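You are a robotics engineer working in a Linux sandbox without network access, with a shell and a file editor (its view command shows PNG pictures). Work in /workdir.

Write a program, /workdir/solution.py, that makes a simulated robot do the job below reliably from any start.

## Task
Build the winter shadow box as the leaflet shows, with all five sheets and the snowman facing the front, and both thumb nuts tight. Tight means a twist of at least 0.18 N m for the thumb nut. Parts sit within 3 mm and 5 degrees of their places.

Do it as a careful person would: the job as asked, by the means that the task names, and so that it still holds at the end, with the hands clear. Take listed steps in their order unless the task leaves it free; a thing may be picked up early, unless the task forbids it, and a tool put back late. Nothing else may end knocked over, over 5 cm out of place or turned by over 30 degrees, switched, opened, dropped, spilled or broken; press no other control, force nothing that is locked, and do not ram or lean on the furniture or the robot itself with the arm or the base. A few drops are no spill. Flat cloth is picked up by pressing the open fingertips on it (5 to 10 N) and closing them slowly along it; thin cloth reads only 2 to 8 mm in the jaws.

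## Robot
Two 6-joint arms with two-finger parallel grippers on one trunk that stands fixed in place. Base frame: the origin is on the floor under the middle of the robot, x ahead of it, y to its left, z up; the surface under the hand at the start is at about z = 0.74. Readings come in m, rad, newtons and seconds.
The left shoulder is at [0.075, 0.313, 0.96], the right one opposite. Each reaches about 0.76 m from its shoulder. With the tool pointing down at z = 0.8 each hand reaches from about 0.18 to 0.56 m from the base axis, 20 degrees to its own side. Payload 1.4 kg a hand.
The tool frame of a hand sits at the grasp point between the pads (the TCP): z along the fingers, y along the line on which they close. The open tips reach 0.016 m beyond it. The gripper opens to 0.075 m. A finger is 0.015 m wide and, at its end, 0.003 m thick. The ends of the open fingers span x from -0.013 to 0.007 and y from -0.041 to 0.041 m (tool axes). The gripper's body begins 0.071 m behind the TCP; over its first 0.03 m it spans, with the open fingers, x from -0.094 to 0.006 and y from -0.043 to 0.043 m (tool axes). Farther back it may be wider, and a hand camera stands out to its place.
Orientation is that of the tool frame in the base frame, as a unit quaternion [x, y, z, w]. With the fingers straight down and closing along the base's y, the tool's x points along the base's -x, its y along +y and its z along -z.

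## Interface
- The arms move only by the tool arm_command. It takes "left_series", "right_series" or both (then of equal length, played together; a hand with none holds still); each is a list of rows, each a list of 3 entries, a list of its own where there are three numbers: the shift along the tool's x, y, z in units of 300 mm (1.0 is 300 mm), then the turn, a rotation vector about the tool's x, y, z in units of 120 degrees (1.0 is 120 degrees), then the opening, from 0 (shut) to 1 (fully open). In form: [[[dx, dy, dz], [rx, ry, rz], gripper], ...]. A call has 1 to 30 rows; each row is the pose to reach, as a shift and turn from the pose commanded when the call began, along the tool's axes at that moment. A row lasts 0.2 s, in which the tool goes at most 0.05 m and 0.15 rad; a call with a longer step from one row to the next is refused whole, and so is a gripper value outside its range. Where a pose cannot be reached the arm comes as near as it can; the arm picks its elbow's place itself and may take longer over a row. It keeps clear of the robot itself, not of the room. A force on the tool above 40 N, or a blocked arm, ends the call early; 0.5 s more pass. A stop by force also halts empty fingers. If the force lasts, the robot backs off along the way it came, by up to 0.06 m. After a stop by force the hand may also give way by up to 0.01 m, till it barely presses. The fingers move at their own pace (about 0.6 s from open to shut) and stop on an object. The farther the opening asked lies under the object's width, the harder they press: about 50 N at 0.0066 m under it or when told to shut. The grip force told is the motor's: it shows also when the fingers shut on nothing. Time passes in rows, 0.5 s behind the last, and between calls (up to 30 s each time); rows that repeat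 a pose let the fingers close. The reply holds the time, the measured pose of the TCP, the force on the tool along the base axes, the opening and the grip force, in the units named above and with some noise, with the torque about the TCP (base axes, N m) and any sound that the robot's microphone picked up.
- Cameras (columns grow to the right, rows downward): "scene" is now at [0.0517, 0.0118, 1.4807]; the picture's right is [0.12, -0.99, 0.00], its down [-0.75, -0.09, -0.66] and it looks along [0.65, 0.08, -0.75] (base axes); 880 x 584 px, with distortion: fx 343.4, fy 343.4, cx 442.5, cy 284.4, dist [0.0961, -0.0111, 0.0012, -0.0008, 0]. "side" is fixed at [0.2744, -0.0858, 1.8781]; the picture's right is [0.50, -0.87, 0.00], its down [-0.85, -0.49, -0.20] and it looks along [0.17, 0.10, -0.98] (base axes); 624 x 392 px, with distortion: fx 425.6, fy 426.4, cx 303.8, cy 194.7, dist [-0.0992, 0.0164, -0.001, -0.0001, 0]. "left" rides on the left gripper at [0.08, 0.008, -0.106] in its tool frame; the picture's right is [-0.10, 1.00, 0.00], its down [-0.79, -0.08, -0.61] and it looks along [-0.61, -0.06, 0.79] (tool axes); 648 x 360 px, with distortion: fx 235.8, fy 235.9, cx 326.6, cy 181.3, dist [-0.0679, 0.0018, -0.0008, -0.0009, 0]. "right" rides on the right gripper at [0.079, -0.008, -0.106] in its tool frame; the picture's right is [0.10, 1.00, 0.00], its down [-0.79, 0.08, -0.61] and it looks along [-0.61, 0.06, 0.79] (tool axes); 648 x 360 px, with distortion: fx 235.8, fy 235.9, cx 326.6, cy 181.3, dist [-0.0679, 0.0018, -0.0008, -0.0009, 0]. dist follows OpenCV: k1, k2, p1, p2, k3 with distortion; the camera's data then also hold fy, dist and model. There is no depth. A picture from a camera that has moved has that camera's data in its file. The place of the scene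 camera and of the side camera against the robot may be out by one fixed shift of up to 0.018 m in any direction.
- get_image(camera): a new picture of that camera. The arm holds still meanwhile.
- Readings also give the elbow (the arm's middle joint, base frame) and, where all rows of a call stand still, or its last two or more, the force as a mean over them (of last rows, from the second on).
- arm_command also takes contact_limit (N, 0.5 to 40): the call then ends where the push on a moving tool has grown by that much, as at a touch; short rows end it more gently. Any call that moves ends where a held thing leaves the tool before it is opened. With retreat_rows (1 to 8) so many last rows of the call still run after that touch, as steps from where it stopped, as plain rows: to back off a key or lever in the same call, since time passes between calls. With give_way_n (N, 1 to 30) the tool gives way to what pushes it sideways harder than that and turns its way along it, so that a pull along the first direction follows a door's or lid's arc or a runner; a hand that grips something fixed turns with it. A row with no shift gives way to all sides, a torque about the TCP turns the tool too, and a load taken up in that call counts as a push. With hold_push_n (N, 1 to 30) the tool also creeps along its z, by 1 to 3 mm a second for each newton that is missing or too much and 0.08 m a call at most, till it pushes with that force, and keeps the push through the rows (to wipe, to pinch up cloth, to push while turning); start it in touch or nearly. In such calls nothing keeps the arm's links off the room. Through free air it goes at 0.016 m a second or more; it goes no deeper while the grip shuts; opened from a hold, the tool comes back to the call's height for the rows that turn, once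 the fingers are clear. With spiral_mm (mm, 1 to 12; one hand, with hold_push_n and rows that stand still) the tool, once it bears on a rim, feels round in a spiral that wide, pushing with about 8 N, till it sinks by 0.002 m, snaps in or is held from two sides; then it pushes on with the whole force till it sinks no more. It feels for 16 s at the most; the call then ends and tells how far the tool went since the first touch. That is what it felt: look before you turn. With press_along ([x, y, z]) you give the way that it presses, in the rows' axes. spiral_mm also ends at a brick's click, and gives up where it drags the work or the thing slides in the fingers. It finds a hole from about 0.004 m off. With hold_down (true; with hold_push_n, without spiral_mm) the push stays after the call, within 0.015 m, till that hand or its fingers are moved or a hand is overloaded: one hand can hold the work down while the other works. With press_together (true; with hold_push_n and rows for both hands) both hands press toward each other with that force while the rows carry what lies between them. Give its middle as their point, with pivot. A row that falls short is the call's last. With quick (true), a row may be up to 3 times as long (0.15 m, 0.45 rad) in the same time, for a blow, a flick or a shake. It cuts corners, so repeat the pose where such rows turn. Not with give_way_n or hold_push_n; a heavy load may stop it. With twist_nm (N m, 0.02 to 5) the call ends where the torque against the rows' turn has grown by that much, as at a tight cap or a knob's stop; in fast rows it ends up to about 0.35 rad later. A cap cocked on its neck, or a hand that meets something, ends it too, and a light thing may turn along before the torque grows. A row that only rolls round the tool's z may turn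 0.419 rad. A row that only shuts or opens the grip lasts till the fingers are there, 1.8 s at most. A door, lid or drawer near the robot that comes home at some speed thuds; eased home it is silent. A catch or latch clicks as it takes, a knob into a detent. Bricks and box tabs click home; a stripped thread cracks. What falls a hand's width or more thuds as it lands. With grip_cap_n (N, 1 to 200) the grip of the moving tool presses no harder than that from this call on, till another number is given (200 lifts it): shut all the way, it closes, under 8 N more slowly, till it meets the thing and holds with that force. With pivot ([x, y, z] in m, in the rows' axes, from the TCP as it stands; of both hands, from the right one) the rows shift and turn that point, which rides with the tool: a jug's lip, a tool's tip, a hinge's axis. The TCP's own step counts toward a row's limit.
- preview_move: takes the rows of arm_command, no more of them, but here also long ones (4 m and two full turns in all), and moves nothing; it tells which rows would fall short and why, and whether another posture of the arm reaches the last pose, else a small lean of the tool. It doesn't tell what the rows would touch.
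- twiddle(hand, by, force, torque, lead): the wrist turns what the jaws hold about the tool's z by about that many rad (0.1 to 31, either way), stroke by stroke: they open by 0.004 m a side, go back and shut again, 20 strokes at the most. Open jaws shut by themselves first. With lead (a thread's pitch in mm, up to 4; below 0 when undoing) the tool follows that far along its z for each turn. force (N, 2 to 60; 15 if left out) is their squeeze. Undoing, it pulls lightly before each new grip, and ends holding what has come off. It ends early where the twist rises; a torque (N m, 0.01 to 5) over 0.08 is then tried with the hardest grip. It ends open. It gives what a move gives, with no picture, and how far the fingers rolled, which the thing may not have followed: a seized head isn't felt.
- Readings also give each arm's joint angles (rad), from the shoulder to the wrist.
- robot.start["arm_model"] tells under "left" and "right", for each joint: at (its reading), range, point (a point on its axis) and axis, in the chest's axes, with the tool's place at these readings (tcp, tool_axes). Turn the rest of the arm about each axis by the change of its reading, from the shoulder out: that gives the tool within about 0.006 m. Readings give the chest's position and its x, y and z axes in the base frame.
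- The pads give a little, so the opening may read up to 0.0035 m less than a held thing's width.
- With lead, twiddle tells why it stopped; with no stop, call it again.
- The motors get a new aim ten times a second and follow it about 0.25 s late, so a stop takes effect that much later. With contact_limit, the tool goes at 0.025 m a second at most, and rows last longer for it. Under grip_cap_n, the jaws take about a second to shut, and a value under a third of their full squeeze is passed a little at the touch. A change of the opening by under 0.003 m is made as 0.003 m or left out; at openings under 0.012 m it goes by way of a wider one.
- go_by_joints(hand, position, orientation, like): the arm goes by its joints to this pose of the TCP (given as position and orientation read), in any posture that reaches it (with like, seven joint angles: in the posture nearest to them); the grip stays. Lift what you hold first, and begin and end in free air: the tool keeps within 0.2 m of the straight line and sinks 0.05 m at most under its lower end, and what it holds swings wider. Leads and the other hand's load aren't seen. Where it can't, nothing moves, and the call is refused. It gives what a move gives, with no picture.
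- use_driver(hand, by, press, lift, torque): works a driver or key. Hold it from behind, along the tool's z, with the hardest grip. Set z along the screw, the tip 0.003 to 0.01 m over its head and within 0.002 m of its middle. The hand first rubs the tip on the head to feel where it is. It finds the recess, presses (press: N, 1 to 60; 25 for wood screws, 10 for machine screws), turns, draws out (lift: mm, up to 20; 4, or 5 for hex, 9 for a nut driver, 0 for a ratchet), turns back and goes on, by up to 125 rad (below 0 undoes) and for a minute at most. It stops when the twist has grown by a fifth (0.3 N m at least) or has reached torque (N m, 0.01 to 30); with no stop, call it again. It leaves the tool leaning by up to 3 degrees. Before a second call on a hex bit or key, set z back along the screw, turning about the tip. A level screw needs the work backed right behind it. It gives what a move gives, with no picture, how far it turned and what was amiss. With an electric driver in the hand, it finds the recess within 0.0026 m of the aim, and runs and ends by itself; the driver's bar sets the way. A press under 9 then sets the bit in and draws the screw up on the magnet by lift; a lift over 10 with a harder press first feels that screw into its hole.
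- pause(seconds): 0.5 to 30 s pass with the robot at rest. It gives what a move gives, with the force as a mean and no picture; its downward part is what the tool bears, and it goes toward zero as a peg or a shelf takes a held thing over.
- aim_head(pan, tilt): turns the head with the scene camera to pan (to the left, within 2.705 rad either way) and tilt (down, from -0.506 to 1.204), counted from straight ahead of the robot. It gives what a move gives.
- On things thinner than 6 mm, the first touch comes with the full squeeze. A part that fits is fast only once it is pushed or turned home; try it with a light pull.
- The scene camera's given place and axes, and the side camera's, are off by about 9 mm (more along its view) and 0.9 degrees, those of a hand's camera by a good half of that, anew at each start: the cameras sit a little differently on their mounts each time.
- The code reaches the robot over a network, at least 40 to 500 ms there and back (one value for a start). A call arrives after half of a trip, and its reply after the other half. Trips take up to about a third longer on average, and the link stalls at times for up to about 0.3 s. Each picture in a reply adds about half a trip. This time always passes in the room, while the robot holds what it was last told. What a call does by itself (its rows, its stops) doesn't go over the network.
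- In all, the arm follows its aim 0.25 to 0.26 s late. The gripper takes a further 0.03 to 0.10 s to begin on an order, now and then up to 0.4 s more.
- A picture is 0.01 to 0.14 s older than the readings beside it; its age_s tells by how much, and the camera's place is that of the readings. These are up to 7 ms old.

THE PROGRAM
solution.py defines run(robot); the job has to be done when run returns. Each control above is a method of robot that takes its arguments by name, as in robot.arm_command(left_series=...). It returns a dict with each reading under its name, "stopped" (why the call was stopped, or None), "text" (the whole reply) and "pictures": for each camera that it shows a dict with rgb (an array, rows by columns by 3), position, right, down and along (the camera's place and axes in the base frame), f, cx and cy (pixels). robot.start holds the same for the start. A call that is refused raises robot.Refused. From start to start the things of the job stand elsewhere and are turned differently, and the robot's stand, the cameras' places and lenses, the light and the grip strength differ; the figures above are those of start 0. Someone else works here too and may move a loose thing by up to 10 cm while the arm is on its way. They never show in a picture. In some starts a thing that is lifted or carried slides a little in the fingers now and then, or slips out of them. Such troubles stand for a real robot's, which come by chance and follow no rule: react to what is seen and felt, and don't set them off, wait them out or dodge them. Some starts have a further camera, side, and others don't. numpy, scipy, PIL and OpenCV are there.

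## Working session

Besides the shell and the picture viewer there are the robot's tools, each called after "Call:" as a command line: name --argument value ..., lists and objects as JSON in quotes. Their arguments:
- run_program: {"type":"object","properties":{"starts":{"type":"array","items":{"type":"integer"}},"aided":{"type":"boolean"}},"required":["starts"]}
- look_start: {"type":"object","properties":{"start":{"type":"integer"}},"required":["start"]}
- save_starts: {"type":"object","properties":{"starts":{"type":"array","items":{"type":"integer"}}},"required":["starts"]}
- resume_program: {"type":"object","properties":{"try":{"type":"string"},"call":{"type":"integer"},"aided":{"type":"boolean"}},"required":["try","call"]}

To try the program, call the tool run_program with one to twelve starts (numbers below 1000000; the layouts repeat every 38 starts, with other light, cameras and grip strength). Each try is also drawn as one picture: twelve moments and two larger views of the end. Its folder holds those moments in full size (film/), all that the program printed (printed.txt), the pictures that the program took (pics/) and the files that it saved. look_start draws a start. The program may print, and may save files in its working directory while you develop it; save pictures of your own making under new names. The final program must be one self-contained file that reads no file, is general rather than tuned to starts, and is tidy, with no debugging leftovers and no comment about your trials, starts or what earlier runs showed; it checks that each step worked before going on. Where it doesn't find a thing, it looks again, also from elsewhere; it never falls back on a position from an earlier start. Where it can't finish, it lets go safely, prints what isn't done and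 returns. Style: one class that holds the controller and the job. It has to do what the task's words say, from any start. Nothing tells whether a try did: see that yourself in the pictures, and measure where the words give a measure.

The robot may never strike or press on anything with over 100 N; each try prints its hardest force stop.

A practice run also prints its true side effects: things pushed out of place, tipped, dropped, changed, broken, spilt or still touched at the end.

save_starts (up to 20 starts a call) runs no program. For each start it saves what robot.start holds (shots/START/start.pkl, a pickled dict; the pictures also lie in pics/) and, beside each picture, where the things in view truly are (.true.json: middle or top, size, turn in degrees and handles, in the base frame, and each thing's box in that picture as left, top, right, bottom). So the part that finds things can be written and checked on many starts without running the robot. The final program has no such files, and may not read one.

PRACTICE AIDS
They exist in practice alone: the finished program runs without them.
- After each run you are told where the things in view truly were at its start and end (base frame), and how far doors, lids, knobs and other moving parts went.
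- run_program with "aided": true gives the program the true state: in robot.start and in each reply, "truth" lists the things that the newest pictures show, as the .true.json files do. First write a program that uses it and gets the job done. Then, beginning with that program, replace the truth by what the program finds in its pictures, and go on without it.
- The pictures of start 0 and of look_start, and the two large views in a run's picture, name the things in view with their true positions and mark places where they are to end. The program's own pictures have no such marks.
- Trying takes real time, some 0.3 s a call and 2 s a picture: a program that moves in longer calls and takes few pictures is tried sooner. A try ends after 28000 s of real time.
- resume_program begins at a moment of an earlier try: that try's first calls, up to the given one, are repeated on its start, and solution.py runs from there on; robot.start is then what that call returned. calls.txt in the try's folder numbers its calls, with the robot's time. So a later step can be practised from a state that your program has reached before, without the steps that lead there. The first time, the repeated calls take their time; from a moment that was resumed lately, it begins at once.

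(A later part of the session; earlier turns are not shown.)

Call:
run_program --starts '[425,426,427,428,429,430,431,432,433,434,435,436]' --aided true

```text
start 425: the program ran to its end; ended at 1385 s after 664 calls; force stops 0; side effects: none; picture: runs/075_start425/film.png
truly, at the start (base frame, m): night sky sheet middle [0.482, 0.373, 0.799], turned -90.0 degrees; village sheet middle [0.617, 0.373, 0.799], turned -90.0 degrees; fir wood sheet middle [0.437, 0.373, 0.799], turned -90.0 degrees; snowdrift sheet middle [0.572, 0.373, 0.799], turned -90.0 degrees; front arch sheet middle [0.527, 0.373, 0.799], turned -90.0 degrees; shadow box roof middle [0.585, -0.09, 0.764], turned -90.0 degrees; wooden snowman figure middle [0.511, -0.276, 0.752], turned -4.0 degrees; wooden fir figure middle [0.448, -0.278, 0.752], turned -51.0 degrees; thumb nut middle [0.463, -0.017, 0.755], turned 16.0 degrees; thumb nut middle [0.42, -0.093, 0.755], turned -96.0 degrees
truly, at the end (base frame, m): night sky sheet middle [0.569, 0.139, 0.811], turned -90.0 degrees; village sheet middle [0.549, 0.139, 0.811], turned -90.0 degrees; fir wood sheet middle [0.529, 0.139, 0.811], turned -90.0 degrees; snowdrift sheet middle [0.509, 0.138, 0.811], turned -90.0 degrees; front arch sheet middle [0.489, 0.138, 0.811], turned -90.0 degrees; shadow box roof middle [0.53, 0.138, 0.877], turned -90.0 degrees; wooden snowman figure middle [0.456, 0.178, 0.79], turned -88.0 degrees; wooden fir figure middle [0.455, 0.094, 0.791], turned -12.0 degrees; thumb nut middle [0.53, 0.06, 0.877], turned -19.0 degrees; thumb nut middle [0.529, 0.217, 0.877], turned -83.0 degrees; shadow box frame middle [0.51, 0.139, 0.815], turned -90.0 degrees
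The shadow box is built and both nuts are tight.
=== end call 664 clock 1384.9 cpu 99

start 426: the program ran to its end; ended at 1290 s after 611 calls; force stops 0; side effects: none; picture: runs/075_start426/film.png
truly, at the start (base frame, m): night sky sheet middle [0.482, 0.273, 0.799], turned -90.0 degrees; village sheet middle [0.617, 0.273, 0.799], turned -90.0 degrees; fir wood sheet middle [0.437, 0.273, 0.799], turned -90.0 degrees; snowdrift sheet middle [0.572, 0.273, 0.799], turned -90.0 degrees; front arch sheet middle [0.527, 0.273, 0.799], turned -90.0 degrees; shadow box roof middle [0.574, -0.254, 0.764], turned 8.0 degrees; wooden snowman figure middle [0.432, -0.242, 0.778], turned -19.0 degrees; wooden fir figure middle [0.402, 0.053, 0.779], turned 51.0 degrees; thumb nut middle [0.456, -0.088, 0.755], turned -138.0 degrees; thumb nut middle [0.437, -0.162, 0.755], turned 90.0 degrees
truly, at the end (base frame, m): night sky sheet middle [0.573, 0.037, 0.811], turned -90.0 degrees; village sheet middle [0.553, 0.038, 0.811], turned -90.0 degrees; fir wood sheet middle [0.533, 0.038, 0.811], turned -90.0 degrees; snowdrift sheet middle [0.513, 0.038, 0.811], turned -90.0 degrees; front arch sheet middle [0.493, 0.038, 0.811], turned -90.0 degrees; shadow box roof middle [0.533, 0.036, 0.877], turned -90.0 degrees; wooden snowman figure middle [0.459, 0.077, 0.79], turned -90.0 degrees; wooden fir figure middle [0.458, -0.008, 0.791], turned 116.0 degrees; thumb nut middle [0.533, 0.116, 0.877], turned -123.0 degrees; thumb nut middle [0.533, -0.041, 0.877], turned 69.0 degrees
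The shadow box is built and both nuts are tight.
=== end call 611 clock 1289.7 cpu 101

start 427: the program ran to its end; ended at 1323 s after 660 calls; force stops 0; side effects: none; picture: runs/075_start427/film.png
truly, at the start (base frame, m): night sky sheet middle [0.482, 0.173, 0.799], turned -90.0 degrees; village sheet middle [0.617, 0.173, 0.799], turned -90.0 degrees; fir wood sheet middle [0.437, 0.173, 0.799], turned -90.0 degrees; snowdrift sheet middle [0.572, 0.173, 0.799], turned -90.0 degrees; front arch sheet middle [0.527, 0.173, 0.799], turned -90.0 degrees; shadow box roof middle [0.585, -0.29, 0.764], turned -90.0 degrees; wooden snowman figure middle [0.412, -0.202, 0.778], turned 11.0 degrees; wooden fir figure middle [0.321, -0.315, 0.753], turned 114.0 degrees; thumb nut middle [0.472, -0.202, 0.755], turned 90.0 degrees; thumb nut middle [0.436, -0.283, 0.755], turned 10.0 degrees
truly, at the end (base frame, m): night sky sheet middle [0.571, -0.063, 0.811], turned -90.0 degrees; village sheet middle [0.551, -0.063, 0.811], turned -90.0 degrees; fir wood sheet middle [0.531, -0.063, 0.811], turned -90.0 degrees; snowdrift sheet middle [0.511, -0.063, 0.811], turned -90.0 degrees; front arch sheet middle [0.491, -0.063, 0.811], turned -90.0 degrees; shadow box roof middle [0.531, -0.063, 0.877], turned -90.0 degrees; wooden snowman figure middle [0.456, -0.023, 0.79], turned -91.0 degrees; wooden fir figure middle [0.457, -0.108, 0.791], turned -4.0 degrees; thumb nut middle [0.531, -0.141, 0.877], turned 119.0 degrees; thumb nut middle [0.531, 0.016, 0.877], turned -7.0 degrees
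The shadow box is built and both nuts are tight.
=== end call 660 clock 1323.4 cpu 88

start 428: the program ran to its end; ended at 1373 s after 623 calls; force stops 0; side effects: none; picture: runs/075_start428/film.png
truly, at the start (base frame, m): night sky sheet middle [0.482, 0.323, 0.799], turned -90.0 degrees; village sheet middle [0.617, 0.323, 0.799], turned -90.0 degrees; fir wood sheet middle [0.437, 0.323, 0.799], turned -90.0 degrees; snowdrift sheet middle [0.572, 0.323, 0.799], turned -90.0 degrees; front arch sheet middle [0.527, 0.323, 0.799], turned -90.0 degrees; shadow box roof middle [0.584, -0.233, 0.764], turned 138.0 degrees; wooden snowman figure middle [0.413, -0.192, 0.778], turned 120.0 degrees; wooden fir figure middle [0.424, -0.332, 0.752], turned 8.0 degrees; thumb nut middle [0.48, -0.083, 0.755], turned -99.0 degrees; thumb nut middle [0.441, -0.142, 0.755], turned -155.0 degrees
truly, at the end (base frame, m): night sky sheet middle [0.571, 0.088, 0.811], turned -90.0 degrees; village sheet middle [0.551, 0.089, 0.811], turned -90.0 degrees; fir wood sheet middle [0.532, 0.088, 0.811], turned -90.0 degrees; snowdrift sheet middle [0.512, 0.088, 0.811], turned -90.0 degrees; front arch sheet middle [0.491, 0.088, 0.811], turned -90.0 degrees; shadow box roof middle [0.531, 0.088, 0.877], turned 90.0 degrees; wooden snowman figure middle [0.457, 0.129, 0.79], turned -92.0 degrees; wooden fir figure middle [0.457, 0.044, 0.791], turned -108.0 degrees; thumb nut middle [0.532, 0.167, 0.877], turned -96.0 degrees; thumb nut middle [0.532, 0.01, 0.877], turned -165.0 degrees
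The shadow box is built and both nuts are tight.
=== end call 623 clock 1373.0 cpu 84

start 429: the program ran to its end; ended at 1432 s after 713 calls; force stops 0; side effects: none; picture: runs/075_start429/film.png
truly, at the start (base frame, m): night sky sheet middle [0.532, 0.223, 0.799], turned -90.0 degrees; village sheet middle [0.667, 0.223, 0.799], turned -90.0 degrees; fir wood sheet middle [0.487, 0.223, 0.799], turned -90.0 degrees; snowdrift sheet middle [0.622, 0.223, 0.799], turned -90.0 degrees; front arch sheet middle [0.577, 0.223, 0.799], turned -90.0 degrees; shadow box roof middle [0.635, -0.24, 0.764], turned -90.0 degrees; wooden snowman figure middle [0.495, -0.36, 0.778], turned 171.0 degrees; wooden fir figure middle [0.535, -0.289, 0.779], turned 96.0 degrees; thumb nut middle [0.522, -0.152, 0.755], turned 90.0 degrees; thumb nut middle [0.472, -0.228, 0.755], turned -10.0 degrees
truly, at the end (base frame, m): night sky sheet middle [0.618, -0.011, 0.811], turned -90.0 degrees; village sheet middle [0.598, -0.011, 0.811], turned -90.0 degrees; fir wood sheet middle [0.579, -0.011, 0.811], turned -90.0 degrees; snowdrift sheet middle [0.559, -0.011, 0.811], turned -90.0 degrees; front arch sheet middle [0.538, -0.012, 0.811], turned -90.0 degrees; shadow box roof middle [0.578, -0.012, 0.877], turned -90.0 degrees; wooden snowman figure middle [0.504, 0.028, 0.79], turned -89.0 degrees; wooden fir figure middle [0.505, -0.057, 0.791], turned -176.0 degrees; thumb nut middle [0.579, -0.09, 0.877], turned 141.0 degrees; thumb nut middle [0.578, 0.067, 0.877], turned 8.0 degrees
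Starting over: the snowman does not go into its place
The shadow box is built and both nuts are tight.
=== end call 713 clock 1432.3 cpu 108

start 430: the program ran to its end; ended at 1571 s after 784 calls; force stops 0; side effects: none; picture: runs/075_start430/film.png
truly, at the start (base frame, m): night sky sheet middle [0.482, 0.223, 0.799], turned -90.0 degrees; village sheet middle [0.617, 0.223, 0.799], turned -90.0 degrees; fir wood sheet middle [0.437, 0.223, 0.799], turned -90.0 degrees; snowdrift sheet middle [0.572, 0.223, 0.799], turned -90.0 degrees; front arch sheet middle [0.527, 0.223, 0.799], turned -90.0 degrees; shadow box roof middle [0.585, -0.24, 0.764], turned -90.0 degrees; wooden snowman figure middle [0.383, -0.172, 0.769], turned -12.0 degrees; wooden fir figure middle [0.348, -0.32, 0.752], turned 39.0 degrees; thumb nut middle [0.472, -0.152, 0.755], turned 90.0 degrees; thumb nut middle [0.437, -0.212, 0.755], turned 90.0 degrees; shadow box frame middle [0.513, -0.012, 0.815], turned -90.0 degrees; shadow box board middle [0.527, -0.012, 0.751], turned -90.0 degrees
truly, at the end (base frame, m): night sky sheet middle [0.568, -0.013, 0.811], turned -90.0 degrees; village sheet middle [0.548, -0.013, 0.811], turned -90.0 degrees; fir wood sheet middle [0.528, -0.013, 0.811], turned -90.0 degrees; snowdrift sheet middle [0.508, -0.013, 0.811], turned -90.0 degrees; front arch sheet middle [0.488, -0.013, 0.811], turned -90.0 degrees; shadow box roof middle [0.529, -0.013, 0.877], turned -90.0 degrees; wooden snowman figure middle [0.454, 0.026, 0.79], turned -89.0 degrees; wooden fir figure middle [0.455, -0.058, 0.791], turned 18.0 degrees; thumb nut middle [0.529, -0.092, 0.877], turned 136.0 degrees; thumb nut middle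 [0.529, 0.065, 0.877], turned 74.0 degrees
The shadow box is built and both nuts are tight.
=== end call 784 clock 1570.5 cpu 114

start 431: the program ran to its end; ended at 1264 s after 608 calls; force stops 0; side effects: none; picture: runs/075_start431/film.png
truly, at the start (base frame, m): night sky sheet middle [0.482, 0.173, 0.799], turned -90.0 degrees; village sheet middle [0.617, 0.173, 0.799], turned -90.0 degrees; fir wood sheet middle [0.437, 0.173, 0.799], turned -90.0 degrees; snowdrift sheet middle [0.572, 0.173, 0.799], turned -90.0 degrees; front arch sheet middle [0.527, 0.173, 0.799], turned -90.0 degrees; shadow box roof middle [0.585, -0.29, 0.764], turned -90.0 degrees; wooden snowman figure middle [0.412, -0.348, 0.778], turned 49.0 degrees; wooden fir figure middle [0.409, -0.421, 0.779], turned 58.0 degrees; thumb nut middle [0.472, -0.202, 0.755], turned 90.0 degrees; thumb nut middle [0.43, -0.239, 0.755], turned -82.0 degrees; shadow box frame middle [0.513, -0.062, 0.815], turned -90.0 degrees; shadow box board middle [0.527, -0.062, 0.751], turned -90.0 degrees
truly, at the end (base frame, m): night sky sheet middle [0.571, -0.064, 0.811], turned -90.0 degrees; village sheet middle [0.551, -0.064, 0.811], turned -90.0 degrees; fir wood sheet middle [0.532, -0.064, 0.811], turned -90.0 degrees; snowdrift sheet middle [0.512, -0.064, 0.811], turned -90.0 degrees; front arch sheet middle [0.492, -0.063, 0.811], turned -90.0 degrees; shadow box roof middle [0.532, -0.064, 0.877], turned -90.0 degrees; wooden snowman figure middle [0.457, -0.024, 0.79], turned -90.0 degrees; wooden fir figure middle [0.457, -0.109, 0.791], turned 166.0 degrees; thumb nut middle [0.532, 0.015, 0.877], turned -96.0 degrees; thumb nut middle [0.531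, -0.142, 0.877], turned -139.0 degrees
The shadow box is built and both nuts are tight.
=== end call 608 clock 1263.5 cpu 97

start 432: the program ran to its end; ended at 1343 s after 656 calls; force stops 0; side effects: none; picture: runs/075_start432/film.png
truly, at the start (base frame, m): night sky sheet middle [0.532, 0.173, 0.799], turned -90.0 degrees; village sheet middle [0.667, 0.173, 0.799], turned -90.0 degrees; fir wood sheet middle [0.487, 0.173, 0.799], turned -90.0 degrees; snowdrift sheet middle [0.622, 0.173, 0.799], turned -90.0 degrees; front arch sheet middle [0.577, 0.173, 0.799], turned -90.0 degrees; shadow box roof middle [0.644, -0.325, 0.764], turned 80.0 degrees; wooden snowman figure middle [0.455, -0.356, 0.778], turned -136.0 degrees; wooden fir figure middle [0.47, -0.189, 0.779], turned -41.0 degrees; thumb nut middle [0.533, -0.214, 0.755], turned 44.0 degrees; thumb nut middle [0.479, -0.274, 0.755], turned 44.0 degrees
truly, at the end (base frame, m): night sky sheet middle [0.621, -0.065, 0.811], turned -90.0 degrees; village sheet middle [0.601, -0.065, 0.811], turned -90.0 degrees; fir wood sheet middle [0.581, -0.065, 0.811], turned -90.0 degrees; snowdrift sheet middle [0.561, -0.064, 0.811], turned -90.0 degrees; front arch sheet middle [0.542, -0.065, 0.811], turned -90.0 degrees; shadow box roof middle [0.582, -0.064, 0.877], turned 89.0 degrees; wooden snowman figure middle [0.507, -0.024, 0.79], turned -90.0 degrees; wooden fir figure middle [0.507, -0.109, 0.791], turned 107.0 degrees; thumb nut middle [0.582, 0.014, 0.877], turned 70.0 degrees; thumb nut middle [0.581, -0.143, 0.877], turned 5.0 degrees
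The shadow box is built and both nuts are tight.
=== end call 656 clock 1343.2 cpu 84

start 433: the program ran to its end; ended at 1616 s after 694 calls; force stops 0; side effects: none; picture: runs/075_start433/film.png
truly, at the start (base frame, m): night sky sheet middle [0.532, 0.173, 0.799], turned -90.0 degrees; village sheet middle [0.667, 0.173, 0.799], turned -90.0 degrees; fir wood sheet middle [0.487, 0.173, 0.799], turned -90.0 degrees; snowdrift sheet middle [0.622, 0.173, 0.799], turned -90.0 degrees; front arch sheet middle [0.577, 0.173, 0.799], turned -90.0 degrees; shadow box roof middle [0.656, -0.375, 0.764], turned 69.0 degrees; wooden snowman figure middle [0.392, -0.251, 0.752], turned 88.0 degrees; wooden fir figure middle [0.457, -0.187, 0.779], turned 171.0 degrees; thumb nut middle [0.522, -0.202, 0.755], turned 90.0 degrees; thumb nut middle [0.507, -0.269, 0.755], turned -159.0 degrees
truly, at the end (base frame, m): night sky sheet middle [0.62, -0.063, 0.811], turned -90.0 degrees; village sheet middle [0.599, -0.063, 0.811], turned -90.0 degrees; fir wood sheet middle [0.579, -0.064, 0.811], turned -90.0 degrees; snowdrift sheet middle [0.56, -0.063, 0.811], turned -90.0 degrees; front arch sheet middle [0.54, -0.064, 0.811], turned -90.0 degrees; shadow box roof middle [0.58, -0.063, 0.877], turned 90.0 degrees; wooden snowman figure middle [0.505, -0.024, 0.79], turned -87.0 degrees; wooden fir figure middle [0.505, -0.109, 0.791], turned -127.0 degrees; thumb nut middle [0.58, -0.142, 0.877], turned 130.0 degrees; thumb nut middle [0.579, 0.015, 0.877], turned -163.0 degrees
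The shadow box is built and both nuts are tight.
=== end call 694 clock 1616.1 cpu 98

start 434: the program ran to its end; ended at 1546 s after 698 calls; force stops 0; side effects: none; picture: runs/075_start434/film.png
truly, at the start (base frame, m): night sky sheet middle [0.532, 0.223, 0.799], turned -90.0 degrees; village sheet middle [0.667, 0.223, 0.799], turned -90.0 degrees; fir wood sheet middle [0.487, 0.223, 0.799], turned -90.0 degrees; snowdrift sheet middle [0.622, 0.223, 0.799], turned -90.0 degrees; front arch sheet middle [0.577, 0.223, 0.799], turned -90.0 degrees; shadow box roof middle [0.635, -0.24, 0.764], turned -90.0 degrees; wooden snowman figure middle [0.396, -0.341, 0.752], turned -94.0 degrees; wooden fir figure middle [0.501, -0.277, 0.779], turned 57.0 degrees; thumb nut middle [0.54, -0.132, 0.755], turned 81.0 degrees; thumb nut middle [0.487, -0.212, 0.755], turned 90.0 degrees
truly, at the end (base frame, m): night sky sheet middle [0.622, -0.014, 0.811], turned -90.0 degrees; village sheet middle [0.602, -0.014, 0.811], turned -90.0 degrees; fir wood sheet middle [0.583, -0.014, 0.811], turned -90.0 degrees; snowdrift sheet middle [0.563, -0.014, 0.811], turned -90.0 degrees; front arch sheet middle [0.543, -0.013, 0.811], turned -90.0 degrees; shadow box roof middle [0.582, -0.014, 0.877], turned -90.0 degrees; wooden snowman figure middle [0.509, 0.027, 0.79], turned -90.0 degrees; wooden fir figure middle [0.508, -0.059, 0.791], turned 162.0 degrees; thumb nut middle [0.582, -0.093, 0.877], turned 167.0 degrees; thumb nut middle [0.583, 0.064, 0.877], turned 18.0 degrees
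DBG stop stopped in row 6 (right hand): the held thing left the tool; the commanded pose is now the measured o
Starting over: the first nut has slipped out of the fingers
DBG stop stopped in row 9 (right hand): the held thing left the tool; the commanded pose is now the measured o
Starting over: the first nut has slipped out of the fingers
The shadow box is built and both nuts are tight.
=== end call 698 clock 1546.2 cpu 136

start 435: the program ran to its end; ended at 1520 s after 639 calls; force stops 0; side effects: none; picture: runs/075_start435/film.png
truly, at the start (base frame, m): night sky sheet middle [0.482, 0.173, 0.799], turned -90.0 degrees; village sheet middle [0.617, 0.173, 0.799], turned -90.0 degrees; fir wood sheet middle [0.437, 0.173, 0.799], turned -90.0 degrees; snowdrift sheet middle [0.572, 0.173, 0.799], turned -90.0 degrees; front arch sheet middle [0.527, 0.173, 0.799], turned -90.0 degrees; shadow box roof middle [0.585, -0.29, 0.764], turned -90.0 degrees; wooden snowman figure middle [0.339, -0.33, 0.752], turned 114.0 degrees; wooden fir figure middle [0.419, -0.202, 0.779], turned -86.0 degrees; thumb nut middle [0.472, -0.202, 0.755], turned 90.0 degrees; thumb nut middle [0.437, -0.262, 0.755], turned 90.0 degrees; shadow box frame middle [0.513, -0.062, 0.815], turned -90.0 degrees; shadow box board middle [0.527, -0.062, 0.751], turned -90.0 degrees
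truly, at the end (base frame, m): night sky sheet middle [0.568, -0.063, 0.811], turned -90.0 degrees; village sheet middle [0.547, -0.063, 0.811], turned -90.0 degrees; fir wood sheet middle [0.528, -0.063, 0.811], turned -90.0 degrees; snowdrift sheet middle [0.508, -0.063, 0.811], turned -90.0 degrees; front arch sheet middle [0.488, -0.063, 0.811], turned -90.0 degrees; shadow box roof middle [0.529, -0.063, 0.877], turned -90.0 degrees; wooden snowman figure middle [0.453, -0.024, 0.79], turned -90.0 degrees; wooden fir figure middle [0.453, -0.109, 0.791], turned 23.0 degrees; thumb nut middle [0.528, -0.142, 0.877], turned 133.0 degrees; thumb nut middle [0.527, 0.015, 0.877], turned 81.0 degrees
The shadow box is built and both nuts are tight.
=== end call 639 clock 1519.7 cpu 85

start 436: the program ran to its end; ended at 1657 s after 740 calls; force stops 0; side effects: none; picture: runs/075_start436/film.png
truly, at the start (base frame, m): night sky sheet middle [0.532, 0.273, 0.799], turned -90.0 degrees; village sheet middle [0.667, 0.273, 0.799], turned -90.0 degrees; fir wood sheet middle [0.487, 0.273, 0.799], turned -90.0 degrees; snowdrift sheet middle [0.622, 0.273, 0.799], turned -90.0 degrees; front arch sheet middle [0.577, 0.273, 0.799], turned -90.0 degrees; shadow box roof middle [0.635, -0.19, 0.764], turned -90.0 degrees; wooden snowman figure middle [0.399, -0.294, 0.752], turned -81.0 degrees; wooden fir figure middle [0.47, -0.086, 0.779], turned 1.0 degrees; thumb nut middle [0.522, -0.102, 0.755], turned 90.0 degrees; thumb nut middle [0.503, -0.147, 0.755], turned -139.0 degrees
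truly, at the end (base frame, m): night sky sheet middle [0.615, 0.038, 0.811], turned -90.0 degrees; village sheet middle [0.595, 0.038, 0.811], turned -90.0 degrees; fir wood sheet middle [0.575, 0.039, 0.811], turned -90.0 degrees; snowdrift sheet middle [0.555, 0.039, 0.811], turned -90.0 degrees; front arch sheet middle [0.535, 0.039, 0.811], turned -90.0 degrees; shadow box roof middle [0.575, 0.037, 0.877], turned -91.0 degrees; wooden snowman figure middle [0.501, 0.078, 0.79], turned -89.0 degrees; wooden fir figure middle [0.5, -0.006, 0.791], turned 20.0 degrees; thumb nut middle [0.575, 0.116, 0.877], turned 149.0 degrees; thumb nut middle [0.574, -0.041, 0.877], turned -169.0 degrees
The shadow box is built and both nuts are tight.
=== end call 740 clock 1657.0 cpu 110
```

```bash
cd /workdir; ./lr 075_start429 | sed -n '/=== pulled/,/=== snowman/p' | cut -c1-170 | head -120
```

```text
=== pulled call 89 clock 165.3 cpu 24
refit snowman 0.82 137 [-0.8  1.2  0.9] TRUE [-1.9  0.3 -1.3] yaw 82 vs 4.0 tilt 0 vs 0
face 0.21 77
face turn TRUE [-2.2  0.4 -0.5] yaw 82 vs 81.3 tilt 0 vs 0
sits snowman [  -7.8 -388.4  -12. ] TRUE [-2.2  0.4 -0.5] yaw 82 vs 81.3 tilt 0 vs 0
plan snowman 0.5 right 0.044 [-54.  40.  21.] yaw -45 pitch 25 yaw 54 pitch 25
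[94 p25] refit snowman 0.87 156 [ 1.9 -1.7  0.2] TRUE [-4.2  2.  -0.7] yaw 82 vs 81.3 tilt 0 vs 0
approach [ 2.5 -1.3  2.1]
[96 p26] refit snowman 0.9 153 [-0.2 -0.   0.2] TRUE [-4.1  2.2 -0.7] yaw 82 vs 81.3 tilt 0 vs 0
approach [ 2.  -1.2  1.1]
approach [-1.   0.5 -0.3]
at grasp [-1.1  0.3  0.2 -1.2 -1.3 -1.6]
gripped 0.024 [-1.2  0.9  0.3 -5.  -0.7 -0.7]
[101 p27] held snowman resting 0.83 96 [0.1 0.3 0.7 2.  3.9 0.1] TRUE [-3.9  2.5 -0.1] yaw 82 vs 81.3 tilt 0 vs 0
held snowman  0.93 98 [ -0.9  -0.1   0.8   3.3 -12.3  -0.1] TRUE [ 0.9 -0.6 -0.4] yaw -180 vs 179.7 tilt 1 vs 1
hover [-0.2  0.4 11.6 -1.3 -1.3 -3.3]
lowered [-2.1  1.9  4.1  4.1 12.7 -2.3]
held snowman  0.92 96 [ 0.3  0.  -0.1 -1.  -0.3  0.7] TRUE [ 0.2 -0.9 -0.2] yaw -180 vs -180.0 tilt 1 vs 0
hover [ 0.1  0.2 12.6  2.9 -4.6 -4.2]
lowered [-0.8 -0.8  4.3 -6.   5.8 -1.4]
held snowman  0.94 94 [-0.3 -0.   0.2 -1.6 -0.1  0.8] TRUE [-1.7 -2.4 -0.2] yaw -178 vs -179.6 tilt 1 vs 0
hover [-0.1  0.1 11.6 -1.7  2.2 -3.8]
lowered [ 0.   0.2  5.3 -2.1  2.2  0.8]
held snowman  0.83 96 [ 0.1  0.1  0.   5.6 -0.4  0.6] TRUE [-1.5 -0.8  0.2] yaw -179 vs 179.6 tilt 0 vs 0
hover [ 0.1 -0.  11.5 -2.9 -4.4 -2.7]
lowered [-0.2  0.8  4.1  4.4  2.6 -0.9]
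held snowman  0.91 97 [-0.2 -0.1  0.  -3.2 11.9  0.4] TRUE [-1.2 -1.8 -0.5] yaw -179 vs -179.7 tilt 1 vs 1
hover [-0.5 -0.2 11.8  2.8  4.1 -3.6]
lowered [-0.3 -1.3  6.1 -7.3  7.2 -0.4]
held snowman  0.92 98 [ 0.   0.1  0.   0.6 -0.5 -0.2] TRUE [-1.2 -1.8 -0. ] yaw -179 vs 179.8 tilt 0 vs 0
hover [-0.1  0.5 11.4  2.9 -3.3 -5.3]
lowered [-0.1 -0.2  3.  -3.6  0.8 -1. ]
held snowman  0.87 94 [-0.4 -0.3  0.2 -5.9 -5.7 -0.3] TRUE [-0.3 -0.9  0.7] yaw -179 vs 180.0 tilt 0 vs 1
seen height [1.3 0.2 4.8] 1
held snowman  0.88 97 [ 0.1  0.2 -0.   7.9 -2.7  0.4] TRUE [-0.2  0.1 -0.4] yaw -180 vs 180.0 tilt 0 vs 1
hover [-0.5 -0.1 11.4 -1.7  3.2 -6.4]
lowered [ 0.8  0.1  3.9 -0.8 -0.  -1.9]
held snowman  0.82 95 [ 0.3  0.1 -0.2 -1.1  6.9  0.7] TRUE [ 0.5 -0.4  1.3] yaw -180 vs -180.0 tilt 1 vs 0
seen height [0.4 0.1 5.1] 0
held snowman  0.93 98 [-0.1 -0.1  0.1 -0.1 -4.8  0.9] TRUE [-0.1 -0.2 -0.5] yaw -180 vs 179.9 tilt 1 vs 0
hover [ 0.4 -0.3 11.6 -7.7 -5.4 -1.5]
lowered [-0.8  1.   6.3 -0.3  8.7 -1.4]
held snowman  0.91 89 [ -0.5   0.    0.5   1.1 -63.4  -0. ] TRUE [ 0.4  0.5 -0.6] yaw -180 vs 179.8 tilt 2 vs 4
hover [-0.6 -0.2 13.2 -0.8  2.7  1.4]
lowered [-0.6 -0.8 10.4 -8.   3.2 -7.7]
Starting over: the snowman does not go into its place
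held snowman  0.84 89 [ 0.7  0.1 -0.5  3.  -2.1  0.7] TRUE [-2.9  0.9 -0. ] yaw 81 vs 80.7 tilt 1 vs 0
hover [-0.1  2.8 16.4  8.1 -5.   1.7]
lowered [-0.4  3.4  0.  13.9  2.5  0.2]
find snowman scene []
find snowman scene [(0.59, 0.7, 1.0, False), (0.45, 0.59, 1.0, True)]
refit snowman 0.8 133 [-1.3  0.   1.3] TRUE [-1.1  0.9 -1.7] yaw 82 vs -4.1 tilt 0 vs 0
face 0.26 83
face turn TRUE [-1.6  1.  -0.5] yaw 82 vs 80.0 tilt 0 vs 0
sits snowman [ -11.4 -390.   -12. ] TRUE [-1.6  1.  -0.5] yaw 82 vs 80.0 tilt 0 vs 0
plan snowman 0.82 right 0.044 [-54.  40.  21.] yaw -60 pitch 35 yaw 40 pitch 35
[192 p43] refit snowman 0.92 158 [ 1.6 -0.8 -0.2] TRUE [-3.2  1.7 -0.3] yaw 82 vs 80.0 tilt 0 vs 0
approach [ 0.9 -1.1  1. ]
[194 p44] refit snowman 0.9 160 [ 0.  -0.9  0. ] TRUE [-3.   2.4 -0.5] yaw 82 vs 80.0 tilt 0 vs 0
approach [2.3 0.8 0.7]
approach [0.4 1.  0.6]
at grasp [-0.2 -0.8  0.9 -1.  -2.2  0.9]
gripped 0.0241 [-0.4 -0.5  1.3 -2.6 -1.9  3.2]
[199 p45] held snowman resting 0.78 117 [ 0.   0.1  0.5  3.3 13.1 -0.4] TRUE [-3.5  2.9  0.1] yaw 81 vs 79.9 tilt 0 vs 1
held snowman  0.78 120 [ 0.3  0.1 -0.1 -1.9 -7.8  0. ] TRUE [-0.9  0.8  0.3] yaw -178 vs -179.8 tilt 1 vs 1
hover [-0.1 -0.1 12.9 -2.2 -2.3  1.1]
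lowered [ 0.5 -0.1  0.1 -0.6  1.6  1.1]
held snowman  0.71 112 [  0.9   0.1  -0.1  -3.3 -12.3  -0.1] TRUE [-0.  -0.6  0.4] yaw -179 vs -179.9 tilt 0 vs 1
seen height [0.7 0.8 0.5] 1
lowered [-0.3 -0.8  0.3 -8.6 -0.7 -5. ]
refit snowman 0.84 147 [-0.9 -1.1 -0.7] TRUE [ 0.4  0.2 -0.3] yaw -179 vs 179.7 tilt 0 vs 1
sits snowman [-0.6  0.   0. ] TRUE [ 0.5  0.2 -0.5] yaw -179 vs 179.7 tilt 0 vs 1
sits snowman [-0.6  0.   0. ] TRUE [ 0.5  0.2 -0.5] yaw -179 vs 179.7 tilt 0 vs 1
face 0.37 2
face turn TRUE [ 0.5  0.2 -0.5] yaw -179 vs -178.4 tilt 0 vs 1
=== snowman call 217 clock 393.3 cpu 54
```

```bash
cd /workdir && for r in 425 426 427 428 429 430 431 432 433 434 435 436; do echo "$r hovers $(./lg 075_start$r | grep -c '^hover') plans $(./lg 075_start$r | grep -c 'plan ') finds $(./lg 075_start$r | grep -c 'find ') $(./lg 075_start$r | grep 'torques' | sed 's/torques//' | tr -d '\n' | cut -c1-200)"; done; grep -l -i "crack\|thud" runs/075*/calls.txt; ls runs/075_start434; head -5 runs/075_start434/calls.txt
```

```text
425 hovers 16 plans 13 finds 10  [0.0, 0.41, 0.46] [0.0, 0.33, 0.25, 0.23, 0.48, 0.51]
426 hovers 14 plans 12 finds 10  [0.0, 0.32, 0.39, 0.43, 0.48] [0.0, 0.29, 0.39, 0.48, 0.54]
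427 hovers 19 plans 12 finds 10  [0.0, 0.35, 0.39, 0.43, 0.49] [0.0, 0.35, 0.38, 0.49, 0.48]
428 hovers 13 plans 11 finds 10  [0.0, 0.34, 0.41, 0.45] [0.0, 0.25, 0.41, 0.5]
429 hovers 25 plans 11 finds 12  [0.0, 0.4, 0.47] [0.0, 0.34, 0.36, 0.41, 0.46]
430 hovers 33 plans 13 finds 10  [0.0, 0.31, 0.33, 0.36, 0.45, 0.44] [0.0, 0.36, 0.46, 0.52]
431 hovers 14 plans 12 finds 10  [0.0, 0.31, 0.4, 0.42] [0.0, 0.41, 0.47]
432 hovers 20 plans 11 finds 10  [0.0, 0.34, 0.42, 0.41] [0.0, 0.36, 0.42, 0.41]
433 hovers 15 plans 13 finds 10  [0.0, 0.08, 0.05, 0.04, 0.04, 0.09, 0.06, 0.08, 0.08, 0.08, 0.1, 0.07, 0.09, 0.1, 0.07, 0.08] [0.0, 0.37, 0.26] [0.0, 0.46, 0.6] [0.0, 0.39, 0.46, 0.51]
434 hovers 18 plans 15 finds 14  [0.0, 0.35, 0.39, 0.46, 0.43] [0.0, 0.4, 0.4]
435 hovers 16 plans 12 finds 10  [0.0, 0.37, 0.37, 0.44, 0.44] [0.0, 0.33, 0.36, 0.44, 0.48]
436 hovers 14 plans 12 finds 10  [0.0, 0.37, 0.36, 0.45, 0.52] [0.0, 0.08, 0.12, 0.09, 0.14, 0.15, 0.18, 0.17, 0.14, 0.22, 0.22, 0.31, 0.38, 0.2, 0.23, 0.18] [0.0, 0.17, 0.16, 0.21, 0.27, 0.14, 0.12, 0.19, 0.18, 0.13, 0.11, 0.19, 0.
calls.txt
film
film.png
log.txt
pics
printed.txt
rec.pkl
solution.py
state_123.pkl
state_173.pkl
state_204.pkl
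state_232.pkl
state_254.pkl
state_276.pkl
state_300.pkl
state_321.pkl
state_342.pkl
state_46.pkl
state_502.pkl
state_644.pkl
state_69.pkl
state_698.pkl
1 2.1 s arm_command
2 3.1 s go_by_joints
3 5.2 s arm_command
4 6.2 s go_by_joints
5 7.6 s aim_head
```

```bash
cd /workdir && ./lr 075_start436 | sed -n '/=== first nut/,$p' | grep "stroke\|torques\|stop\|on stud" | cut -c1-190; echo; ./lr 075_start434 | sed -n '/=== first nut/,$p' | grep "stroke\|torques\|stop\|on stud" | cut -c1-190 | tail -8; echo;  ./lr 075_start430 | grep "===\|^hover" | awk '/===/{print $2,$3,n;n=0;next}{n++}'
```

```text
on stud 0.79 66 [ 0.3 -0.2  5.6] TRUE [ 0.  -0.2 -0.1] yaw 143 vs -0.0 tilt 0 vs 0
strokes right 138 -74 0
stroke True [0.0, -0.05, 0.06] [3.9, 1.7, 2.8] 0.0244 [-0.2  1.5 -0.1]
stroke True [0.09, -0.12, 0.02] [3.3, 1.9, 0.7] 0.0244 [-1.9  1.2  3.8]
stroke True [0.13, 0.06, 0.06] [3.9, 1.2, 1.8] 0.0244 [-2.2  0.4  3.7]
stroke True [0.09, -0.12, 0.02] [2.7, 0.3, 2.0] 0.0244 [-3.1  1.   3.6]
stroke True [0.0, 0.07, 0.11] [3.7, 1.8, 2.2] 0.0244 [-2.8  0.4  3.7]
stroke True [0.04, -0.03, 0.06] [4.1, 0.7, 2.2] 0.0241 [-2.8  0.8  3.8]
stroke True [0.11, -0.3, 0.07] [2.8, 0.5, 1.5] 0.0241 [-2.3  0.7  4.2]
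stroke True [0.14, -0.18, 0.06] [3.2, 1.3, 1.7] 0.0238 [-2.4  0.7  4.3]
stop stopped in row 9 (right hand): the torque grew by the amount asked; the commanded pose is now the measured one []
stroke False [0.11, -0.33, -0.04] [-0.5, 0.1, 0.7] 0.0238 [-2.5  3.   3.3]
torques [0.0, 0.08, 0.12, 0.09, 0.14, 0.15, 0.18, 0.17, 0.14, 0.22, 0.22, 0.31, 0.38, 0.2, 0.23, 0.18]
stop stopped in row 25 (right hand): the torque grew by the amount asked; the commanded pose is now the measured one []
stroke False [-0.23, 0.21, -0.01] [0.9, 0.9, 0.0] 0.0238 [-4.2  1.6  3.5]
torques [0.0, 0.17, 0.16, 0.21, 0.27, 0.14, 0.12, 0.19, 0.18, 0.13, 0.11, 0.19, 0.14, 0.15, 0.08, 0.14]
stop stopped in row 9 (right hand): the torque grew by the amount asked; the commanded pose is now the measured one []
stroke False [0.03, -0.3, -0.01] [-1.1, -0.3, -0.2] 0.0241 [-3.6  2.2  2.8]
torques [0.0, 0.12, 0.11, 0.19, 0.12, 0.16, 0.09, 0.16, 0.18, 0.17, 0.19, 0.23, 0.23, 0.22, 0.24, 0.29]
stop stopped in row 7 (right hand): the torque grew by the amount asked; the commanded pose is now the measured one []
stroke False [0.1, -0.28, -0.01] [-1.0, -0.4, -0.2] 0.0241 [-4.9  1.9  2.8]
torques [0.0, 0.07, 0.03, 0.09, 0.07, 0.11, 0.1, 0.08, 0.14, 0.17, 0.11, 0.12, 0.13, 0.15, 0.13, 0.26]
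stop stopped in row 7 (right hand): the torque grew by the amount asked; the commanded pose is now the measured one []
stroke False [0.11, -0.28, 0.02] [-1.6, 0.6, 0.4] 0.0238 [-4.1  2.3  2.8]
torques [0.0, 0.17, 0.27, 0.22, 0.23, 0.26, 0.25, 0.34, 0.3, 0.31, 0.39, 0.62, 0.63]
on stud 0.88 60 [ 0.4 -0.2 -0.5] TRUE [-0.1  0.8 -0. ] yaw 102 vs -0.0 tilt 0 vs 1

stroke True [0.06, -0.13, 0.08] [3.6, 0.8, 2.0] 0.0237 [-2.7  1.3  1.3]
stroke True [0.07, -0.15, 0.07] [3.5, 0.7, 1.1] 0.0237 [-2.7  1.6  1.2]
stroke True [0.03, -0.2, 0.03] [3.4, 1.9, 1.7] 0.0237 [-2.6  1.2  1.7]
stroke True [0.04, -0.12, 0.06] [2.6, 1.6, 1.5] 0.0237 [-2.3  1.5  1.4]
stop stopped in row 12 (right hand): the torque grew by the amount asked; the commanded pose is now the measured one []
stroke False [0.01, -0.01, -0.01] [-0.1, 0.7, 0.3] 0.0237 [-1.8  3.1  1.2]
torques [0.0, 0.4, 0.4]
on stud 0.82 66 [ 0.3 -0.2 -0.1] TRUE [ 0.  -0.2 -0.4] yaw 77 vs -0.0 tilt 0 vs 1

prepared call 
cleared call 3
pulled call 0
snowman call 1
fir call 1
night sky 1
village call 2
fir wood 1
snowdrift call 1
front arch 1
roof call 1
first nut 19
second nut 2
end call 0
```

```bash
cd /workdir && ./lg 075_start430 | sed -n '/=== roof/,/=== first nut/p' | grep -v "^stroke" | sed 's/yaw.*tilt/tilt/' | cut -c1-170 | head -110
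```

```text
=== roof call 358 clock 677.9 cpu 81
[360 p87] sight right 0.0 0.84 155 [-0.6 -0.4 -0.2 10.2 -4.4  5.7]
refit first nut 0.9 60 [ 1.1  1.9 -0.7] TRUE [-2.5 -0.4  0.1] tilt 0 vs 0
plan first nut 0.68 right 0.044 [ 20.   78.3 131. ] yaw 45 pitch 15 yaw 57 pitch 15
[363 p88] refit first nut 0.97 60 [ 1.3  0.4 -1.7] TRUE [-3.6 -0.8  1.2] tilt 0 vs 0
approach [1.4 1.2 1.5]
[365 p89] refit first nut 1.0 60 [ 0.6  1.6 -1.1] TRUE [-3.4 -1.3  0.6] tilt 0 vs 0
approach [1.1 0.3 0.3]
at grasp [1.  0.6 0.  0.8 2.6 4.8]
gripped 0.0239 [1.1 0.9 0.  0.8 3.2 3.5]
[368 p90] held first nut resting 1.0 33 [ 0.9  0.3 -0.   0.   0.6  0.3] TRUE [-3.9 -2.   0.7] tilt 0 vs 0
[372 p91] sight right 0.0 0.68 316 [-0.3  0.5  0.9 -3.4 -6.7  0.3]
held first nut  0.97 33 [-0.  -0.   0.1 -0.6 -4.6 -0.1] TRUE [-0.5 -1.9  1.1] tilt 0 vs 0
hover [ 0.3  1.6 10.3  4.  -0.6  8.6]
lowered [-1.2 -0.5 -2.1 -2.7  2.7 -2.5]
[375 p92] sight right 0.0 0.68 281 [ 0.3  0.1 -1.5  0.7 -9.4 -0.8]
held first nut resting 0.94 33 [-0.   0.  -0.  -0.6  1.5 -0. ] TRUE [-0.3 -0.9  0.8] tilt 0 vs 0
rested -0.01141096639139505 [ 0.7 -0.1  1.3]
[378 p93] sight right 0.0 0.77 123 [-1.2 -0.1  1.4 -5.5 -5.1 -1.2]
held first nut  1.0 33 [ 0.1  0.  -0.   3.6 -5.   0.2] TRUE [-1.5 -1.7 -0.6] tilt 0 vs 0
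hover [ 0.  -0.  15.4 -4.7  1.7 -1. ]
lowered [-0.5  0.2  8.8  1.9 -5.3 -0.1]
[388 p94] sight right 0.0 0.8 125 [ 0.1 -0.6  0.7 -5.6 -8.7 -3.4]
held first nut  0.97 33 [ 0.  -0.  -0.1 -0.8 -1.3 -0.1] TRUE [-1.3 -0.6 -0. ] tilt 1 vs 0
hover [ 0.1 -0.2 13.3 -3.1  3.2 -1.2]
lowered [-0.4 -0.4  8.8  2.4 -6.4 -0.9]
[393 p95] sight right 0.0 0.78 217 [-0.5  0.9 -0.1 -1.5 -8.9 -0.4]
held first nut  0.88 33 [ 0.  -0.1 -0.   5.2  1.9 -0.1] TRUE [-0.8 -1.5 -0. ] tilt 1 vs 0
hover [ 0.6 -0.5 16.1 -2.7 -4.3  1.5]
lowered [-2.3 -1.5  7.1 -4.6  6.4 -0.3]
[401 p96] sight right 0.0 0.75 107 [-2.9 -0.5 -0.5 -6.4 25.2  8.2]
held first nut  0.91 33 [  0.1  -0.   -0.    2.1 -22.7   0. ] TRUE [-1.4 -1.8  1.7] tilt 0 vs 1
seen height [-1.2 -2.7  8.9] 1
[404 p97] sight right 0.0 0.79 125 [ 0.1 -0.9 -0.2 -5.4 -7.6 -5.5]
held first nut  0.94 33 [ 0.  -0.1 -0.1 -1.8  1.6 -0.1] TRUE [-1.8 -0.6  0.4] tilt 1 vs 1
hover [ 0.1 -0.2 16.5  1.1 -2.8  5.5]
lowered [-1.2 -0.9  7.9 -1.8  3.6  2.7]
[407 p98] sight right 0.0 0.77 181 [ 1.   0.  -1.3 -2.1 -9.4 -1.1]
held first nut  0.91 33 [ 0.1 -0.1 -0.1  0.4  2.8 -0.1] TRUE [-2.  -0.5  1.5] tilt 0 vs 0
seen height [ 0.2 -1.9  9.2] 1
[410 p99] sight right 0.0 0.76 127 [-0.2  0.   1.  -5.5 -7.2  0.5]
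held first nut  0.94 33 [ 0.  -0.  -0.   1.5 10.9  0. ] TRUE [-1.1 -1.7  0.2] tilt 1 vs 0
hover [-0.2  0.2 15.4 -0.5  3.7 -0.2]
lowered [-0.6 -1.3  9.  -2.9 -3.8 -1.3]
[418 p100] sight right 0.0 0.8 219 [-0.4  1.  -0.4  0.4 -5.8  2.6]
held first nut  0.94 33 [ 0.   0.  -0.1 -2.5 -1.6 -0.2] TRUE [-1.2 -1.3  0.7] tilt 0 vs 0
hover [-0.2  0.5 16.2 -1.7  3.7  1.3]
lowered [-1.6 -0.3  9.3  0.9 -1.3  1.4]
[424 p101] sight right 0.0 0.81 215 [ 0.7 -0.8 -0.1 -0.5 -6.3 -0. ]
held first nut  0.94 33 [ 0.   0.  -0.1 -2.1 -3.4 -0.1] TRUE [-2.4  0.3  0.1] tilt 1 vs 1
hover [ 0.4  0.2 12.8 -0.5  1.4  0.8]
lowered [ 0.1  0.   9.1  4.7 -8.1 -0.9]
[430 p102] sight right 0.0 0.76 123 [-0.5 -1.2  1.7 -9.  -3.  -0.1]
held first nut  1.0 33 [-0.  -0.1 -0.   2.   1.7 -0. ] TRUE [-1.7 -1.2  0.4] tilt 0 vs 0
hover [ 1.7  1.2 16.4 -1.5  0.9 -0.2]
lowered [ 0.4  0.2  9.3  3.1 -8.5  2.1]
[440 p103] sight right 0.0 0.77 125 [ 0.6 -1.1  0.5 -4.6 -6.  -2.7]
held first nut  0.94 33 [-0.   0.  -0.1 -1.4 -2.9 -0.1] TRUE [-2.   0.1  0.4] tilt 0 vs 0
hover [ 0.2  0.4 15.4 -2.9  0.4  1.7]
lowered [-0.7  0.7  9.1  4.5 -5.8  2.3]
[449 p104] sight right 0.0 0.81 212 [ 0.8 -0.2 -0.1 -0.8 -6.2 -0.6]
held first nut  0.91 33 [ 0.1 -0.   0.   2.  -8.1  0. ] TRUE [-2.2 -0.7  0.5] tilt 0 vs 0
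hover [ 0.3 -0.5 14.6 -3.1  2.7 -1.3]
lowered [-1.8 -1.5  9.2  0.8 -1.4 -1.1]
[456 p105] sight right 0.0 0.76 124 [-0.  -0.4  1.1 -5.8 -6.1 -1. ]
held first nut  0.82 33 [-0.   0.  -0.1 -0.1  2.2  0. ] TRUE [-1.3 -1.3 -0.1] tilt 1 vs 0
hover [-0.6 -0.6 17.7 -5.1  3.9  0.2]
lowered [-1.7 -1.   9.  -1.8  0.8  0.6]
[466 p106] sight right 0.0 0.75 123 [ 0.5 -0.6  0.5 -2.6 -5.6 -2.1]
held first nut  0.91 33 [ 0.1 -0.1 -0.1 -1.3  2.2 -0.2] TRUE [-2.  -0.3 -0.2] tilt 0 vs 0
hover [-1.6 -0.3 10.7 -5.4  9.5  0.3]
lowered [-1.   0.   8.9  0.8 -2.4  0.9]
[476 p107] sight right 0.0 0.74 121 [-0.5 -0.9  1.4 -7.7 -1.9 -1.2]
held first nut  0.97 33 [-0.  -0.1 -0.   0.9  2.3 -0.1] TRUE [-1.4 -0.8 -0.4] tilt 1 vs 0
hover [-0.7 -0.2 13.8 -5.3  7.4 -1.3]
lowered [-2.5 -0.8  8.9  0.4 -1.1  0.5]
[486 p108] sight right 0.0 0.79 119 [ 1.2 -0.7  1.7 -3.3 -6.  -8.2]
held first nut  0.94 33 [ 0.  -0.1  0.   1.6 -2.2 -0.2] TRUE [-2.8  0.2 -1.1] tilt 0 vs 1
hover [-1.4 -0.7 14.6 -5.1  7.2  3.4]
lowered [-2.8 -1.3  8.9 -1.5  2.3  0.1]
[496 p109] sight right 0.0 0.8 117 [ 1.  -0.3  0.8 -2.6 -6.3 -3.1]
held first nut  0.88 33 [ 0.  -0.1 -0.   1.4 -2.5  0. ] TRUE [-2.5 -0.6  0.1] tilt 1 vs 1
hover [ 0.3 -0.5 14.1 -6.1  3.2 -2.1]
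lowered [-0.7 -0.3  9.   1.5 -4.2  0.3]
[504 p110] sight right 0.0 0.81 223 [ 0.2  0.3 -0.1 -0.9 -4.3  0.4]
held first nut  0.97 33 [  0.   -0.1   0.1   3.7 -17.1  -0. ] TRUE [-1.3 -0.8  0.5] tilt 1 vs 1
hover [ 0.2  0.3 16.9 -0.9 -1.9  1.9]
lowered [-2.2 -0.5  7.8 -2.8  3.9 -0.7]
[507 p111] sight right 0.0 0.77 103 [ 0.5 -0.1 -1.4 -2.  -5.1  1.3]
held first nut  0.94 33 [ 0.  -0.1 -0.  -0.4  2.1 -0.1] TRUE [-1.9 -1.   1.7] tilt 1 vs 0
seen height [-1.  -1.3  9.2] 0
[510 p112] sight right 0.0 0.75 122 [ 0.3 -0.5  1.7 -2.1 -4.1 -0.7]
held first nut  0.91 33 [ 0.  -0.1 -0.   1.5 -1.  -0.1] TRUE [-2.7 -0.9 -0.5] tilt 1 vs 0
hover [ 0.3 -0.  14.2 -3.4  6.3  0. ]
lowered [-0.1 -0.   8.9  4.3 -8.1 -0.6]
[516 p113] sight right 0.0 0.78 125 [-0.3 -0.4  0.9 -5.  -5.8 -1.7]
held first nut  0.94 33 [-0.  -0.1 -0.   0.6 -3.6 -0.1] TRUE [-1.7 -0.7  0.3] tilt 1 vs 0
hover [ 0.8 -0.8 13.4 -8.1  6.4 -2.8]
lowered [-0.5 -0.7  5.3  1.2 -0.8 -0.7]
[524 p114] sight right 0.0 0.85 92 [ 0.4  0.5  0.2 -0.9 -5.2 -0.8]
held first nut  0.97 33 [ 0.1 -0.1 -0.   1.2 -0.8  0. ] TRUE [-3.7 -0.5  0.4] tilt 0 vs 0
seen height [-0.3 -1.2  4.9] 0
[530 p115] sight right 0.0 0.78 170 [-0.1 -0.8  0.6  4.1  7.9  8.6]
on stud 0.67 67 [ 0.3 -0.3  6.2] TRUE [-1.7  1.3 -0.7] tilt 0 vs 0
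[535 p116] sight left 0.0 0.77 107 [  1.3  -1.6   0.4 -12.1 -13.5   1.8]
stop stopped in row 12 (left hand): the torque grew by the amount asked; the commanded pose is now the measured one []
torques [0.0, 0.31, 0.33, 0.36, 0.45, 0.44]
[623 p117] sight right 0.0 0.82 116 [ 2.9 -0.6 -1.8  5.3  6.2 -5.1]
refit roof 0.9 119 [-1.4  0.9  1.9] TRUE [ 1.1  0.5 -2.9] tilt 0 vs 0
sits roof [ 0.9 -0.2  0. ] TRUE [-0.9  0.5 -1. ] tilt 0 vs 0
```

```bash
cd /workdir && python3 mk.py final && sed -n 1,60p solution.py && grep -n "#" solution.py | cut -c1-170 && grep -n "print(\|^class \|^import\|^from" solution.py && python3 -m pyflakes solution.py 2>&1 | head; wc solution.py
```

```text
"""Builds the winter shadow box with two soft arms, by camera and kinematics alone.

All poses are 4 x 4 matrices in the base frame. Lengths are in metres, except in tables that are scaled by MM.
"""
import contextlib
import functools
import itertools
import math
from types import SimpleNamespace

import cv2
import numpy as np
from scipy.spatial.transform import Rotation

MM = 1e-3
DEG = math.pi / 180


# ---------------------------------------------------------------- poses

def rotv(vector):
    return cv2.Rodrigues(np.asarray(vector, float))[0]


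def logm(R):
    return Rotation.from_matrix(R).as_rotvec()


def rx(a):
    c, s = math.cos(a), math.sin(a)
    return np.array([[1, 0, 0], [0, c, -s], [0, s, c]])


def ry(a):
    c, s = math.cos(a), math.sin(a)
    return np.array([[c, 0, s], [0, 1, 0], [-s, 0, c]])


def rz(a):
    c, s = math.cos(a), math.sin(a)
    return np.array([[c, -s, 0], [s, c, 0], [0, 0, 1]])


def pose(p=(0, 0, 0), R=None):
    T = np.eye(4)
    T[:3, 3] = p
    if R is not None:
        T[:3, :3] = R
    return T


def inv(T):
    return pose(-T[:3, :3].T @ T[:3, 3], T[:3, :3].T)


def apply(T, points):
    return np.asarray(points) @ T[:3, :3].T + T[:3, 3]


def twist(v):
19:# ---------------------------------------------------------------- poses
97:# ---------------------------------------------------------------- the arms
248:# ---------------------------------------------------------------- the kit
249:# The box frame has its origin on the table under the middle of the shadow box, x to its back and y to its left.
250:# An outline is an array of rows: a point, the edge's direction there, and the way it must face to be seen.
251:# A solid is a box given as (pose, low corner, high corner).
444:# A part's paint tells where each colour shows on it; its first colour is the one to look for.
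445:# Its waist is the height of the place to grip, and its width the size across that place.
446:# A figure may lie on its side, with the given tilt of its axis and height of its origin.
491:# The poses against the box in which each part is in its place.
523:# ---------------------------------------------------------------- pictures
814:# ---------------------------------------------------------------- the controller and the job
816:# The calibration holds for each arm: joint offsets, joint play, the shoulder's twist and the camera's twist.
817:# Behind both arms stand x, y and yaw of the box.
860:    # ------------------------------------------------------------ readings and calibration
928:    # ------------------------------------------------------------ moving
1067:    # ------------------------------------------------------------ looking
1139:    # ------------------------------------------------------------ finding things
1500:    # ------------------------------------------------------------ planning
1656:    # ------------------------------------------------------------ picking and placing
2017:    # ------------------------------------------------------------ the job
5:import contextlib
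6:import functools
7:import itertools
8:import math
9:from types import SimpleNamespace
11:import cv2
12:import numpy as np
13:from scipy.spatial.transform import Rotation
827:class Trouble(Exception):
831:class Blocked(Trouble):
835:class Moved(Trouble):
839:class ShadowBoxBuilder:
2368:                print(f"Starting over: {trouble}")
2408:            print(f"{step.__name__.replace('_', ' ')} failed: {trouble}")
2432:        print("Not done: " + ", ".join(missing) if missing else "The shadow box is built and both nuts are tight.")
python3.13: No module named pyflakes
  2436  16074 127655 solution.py
```

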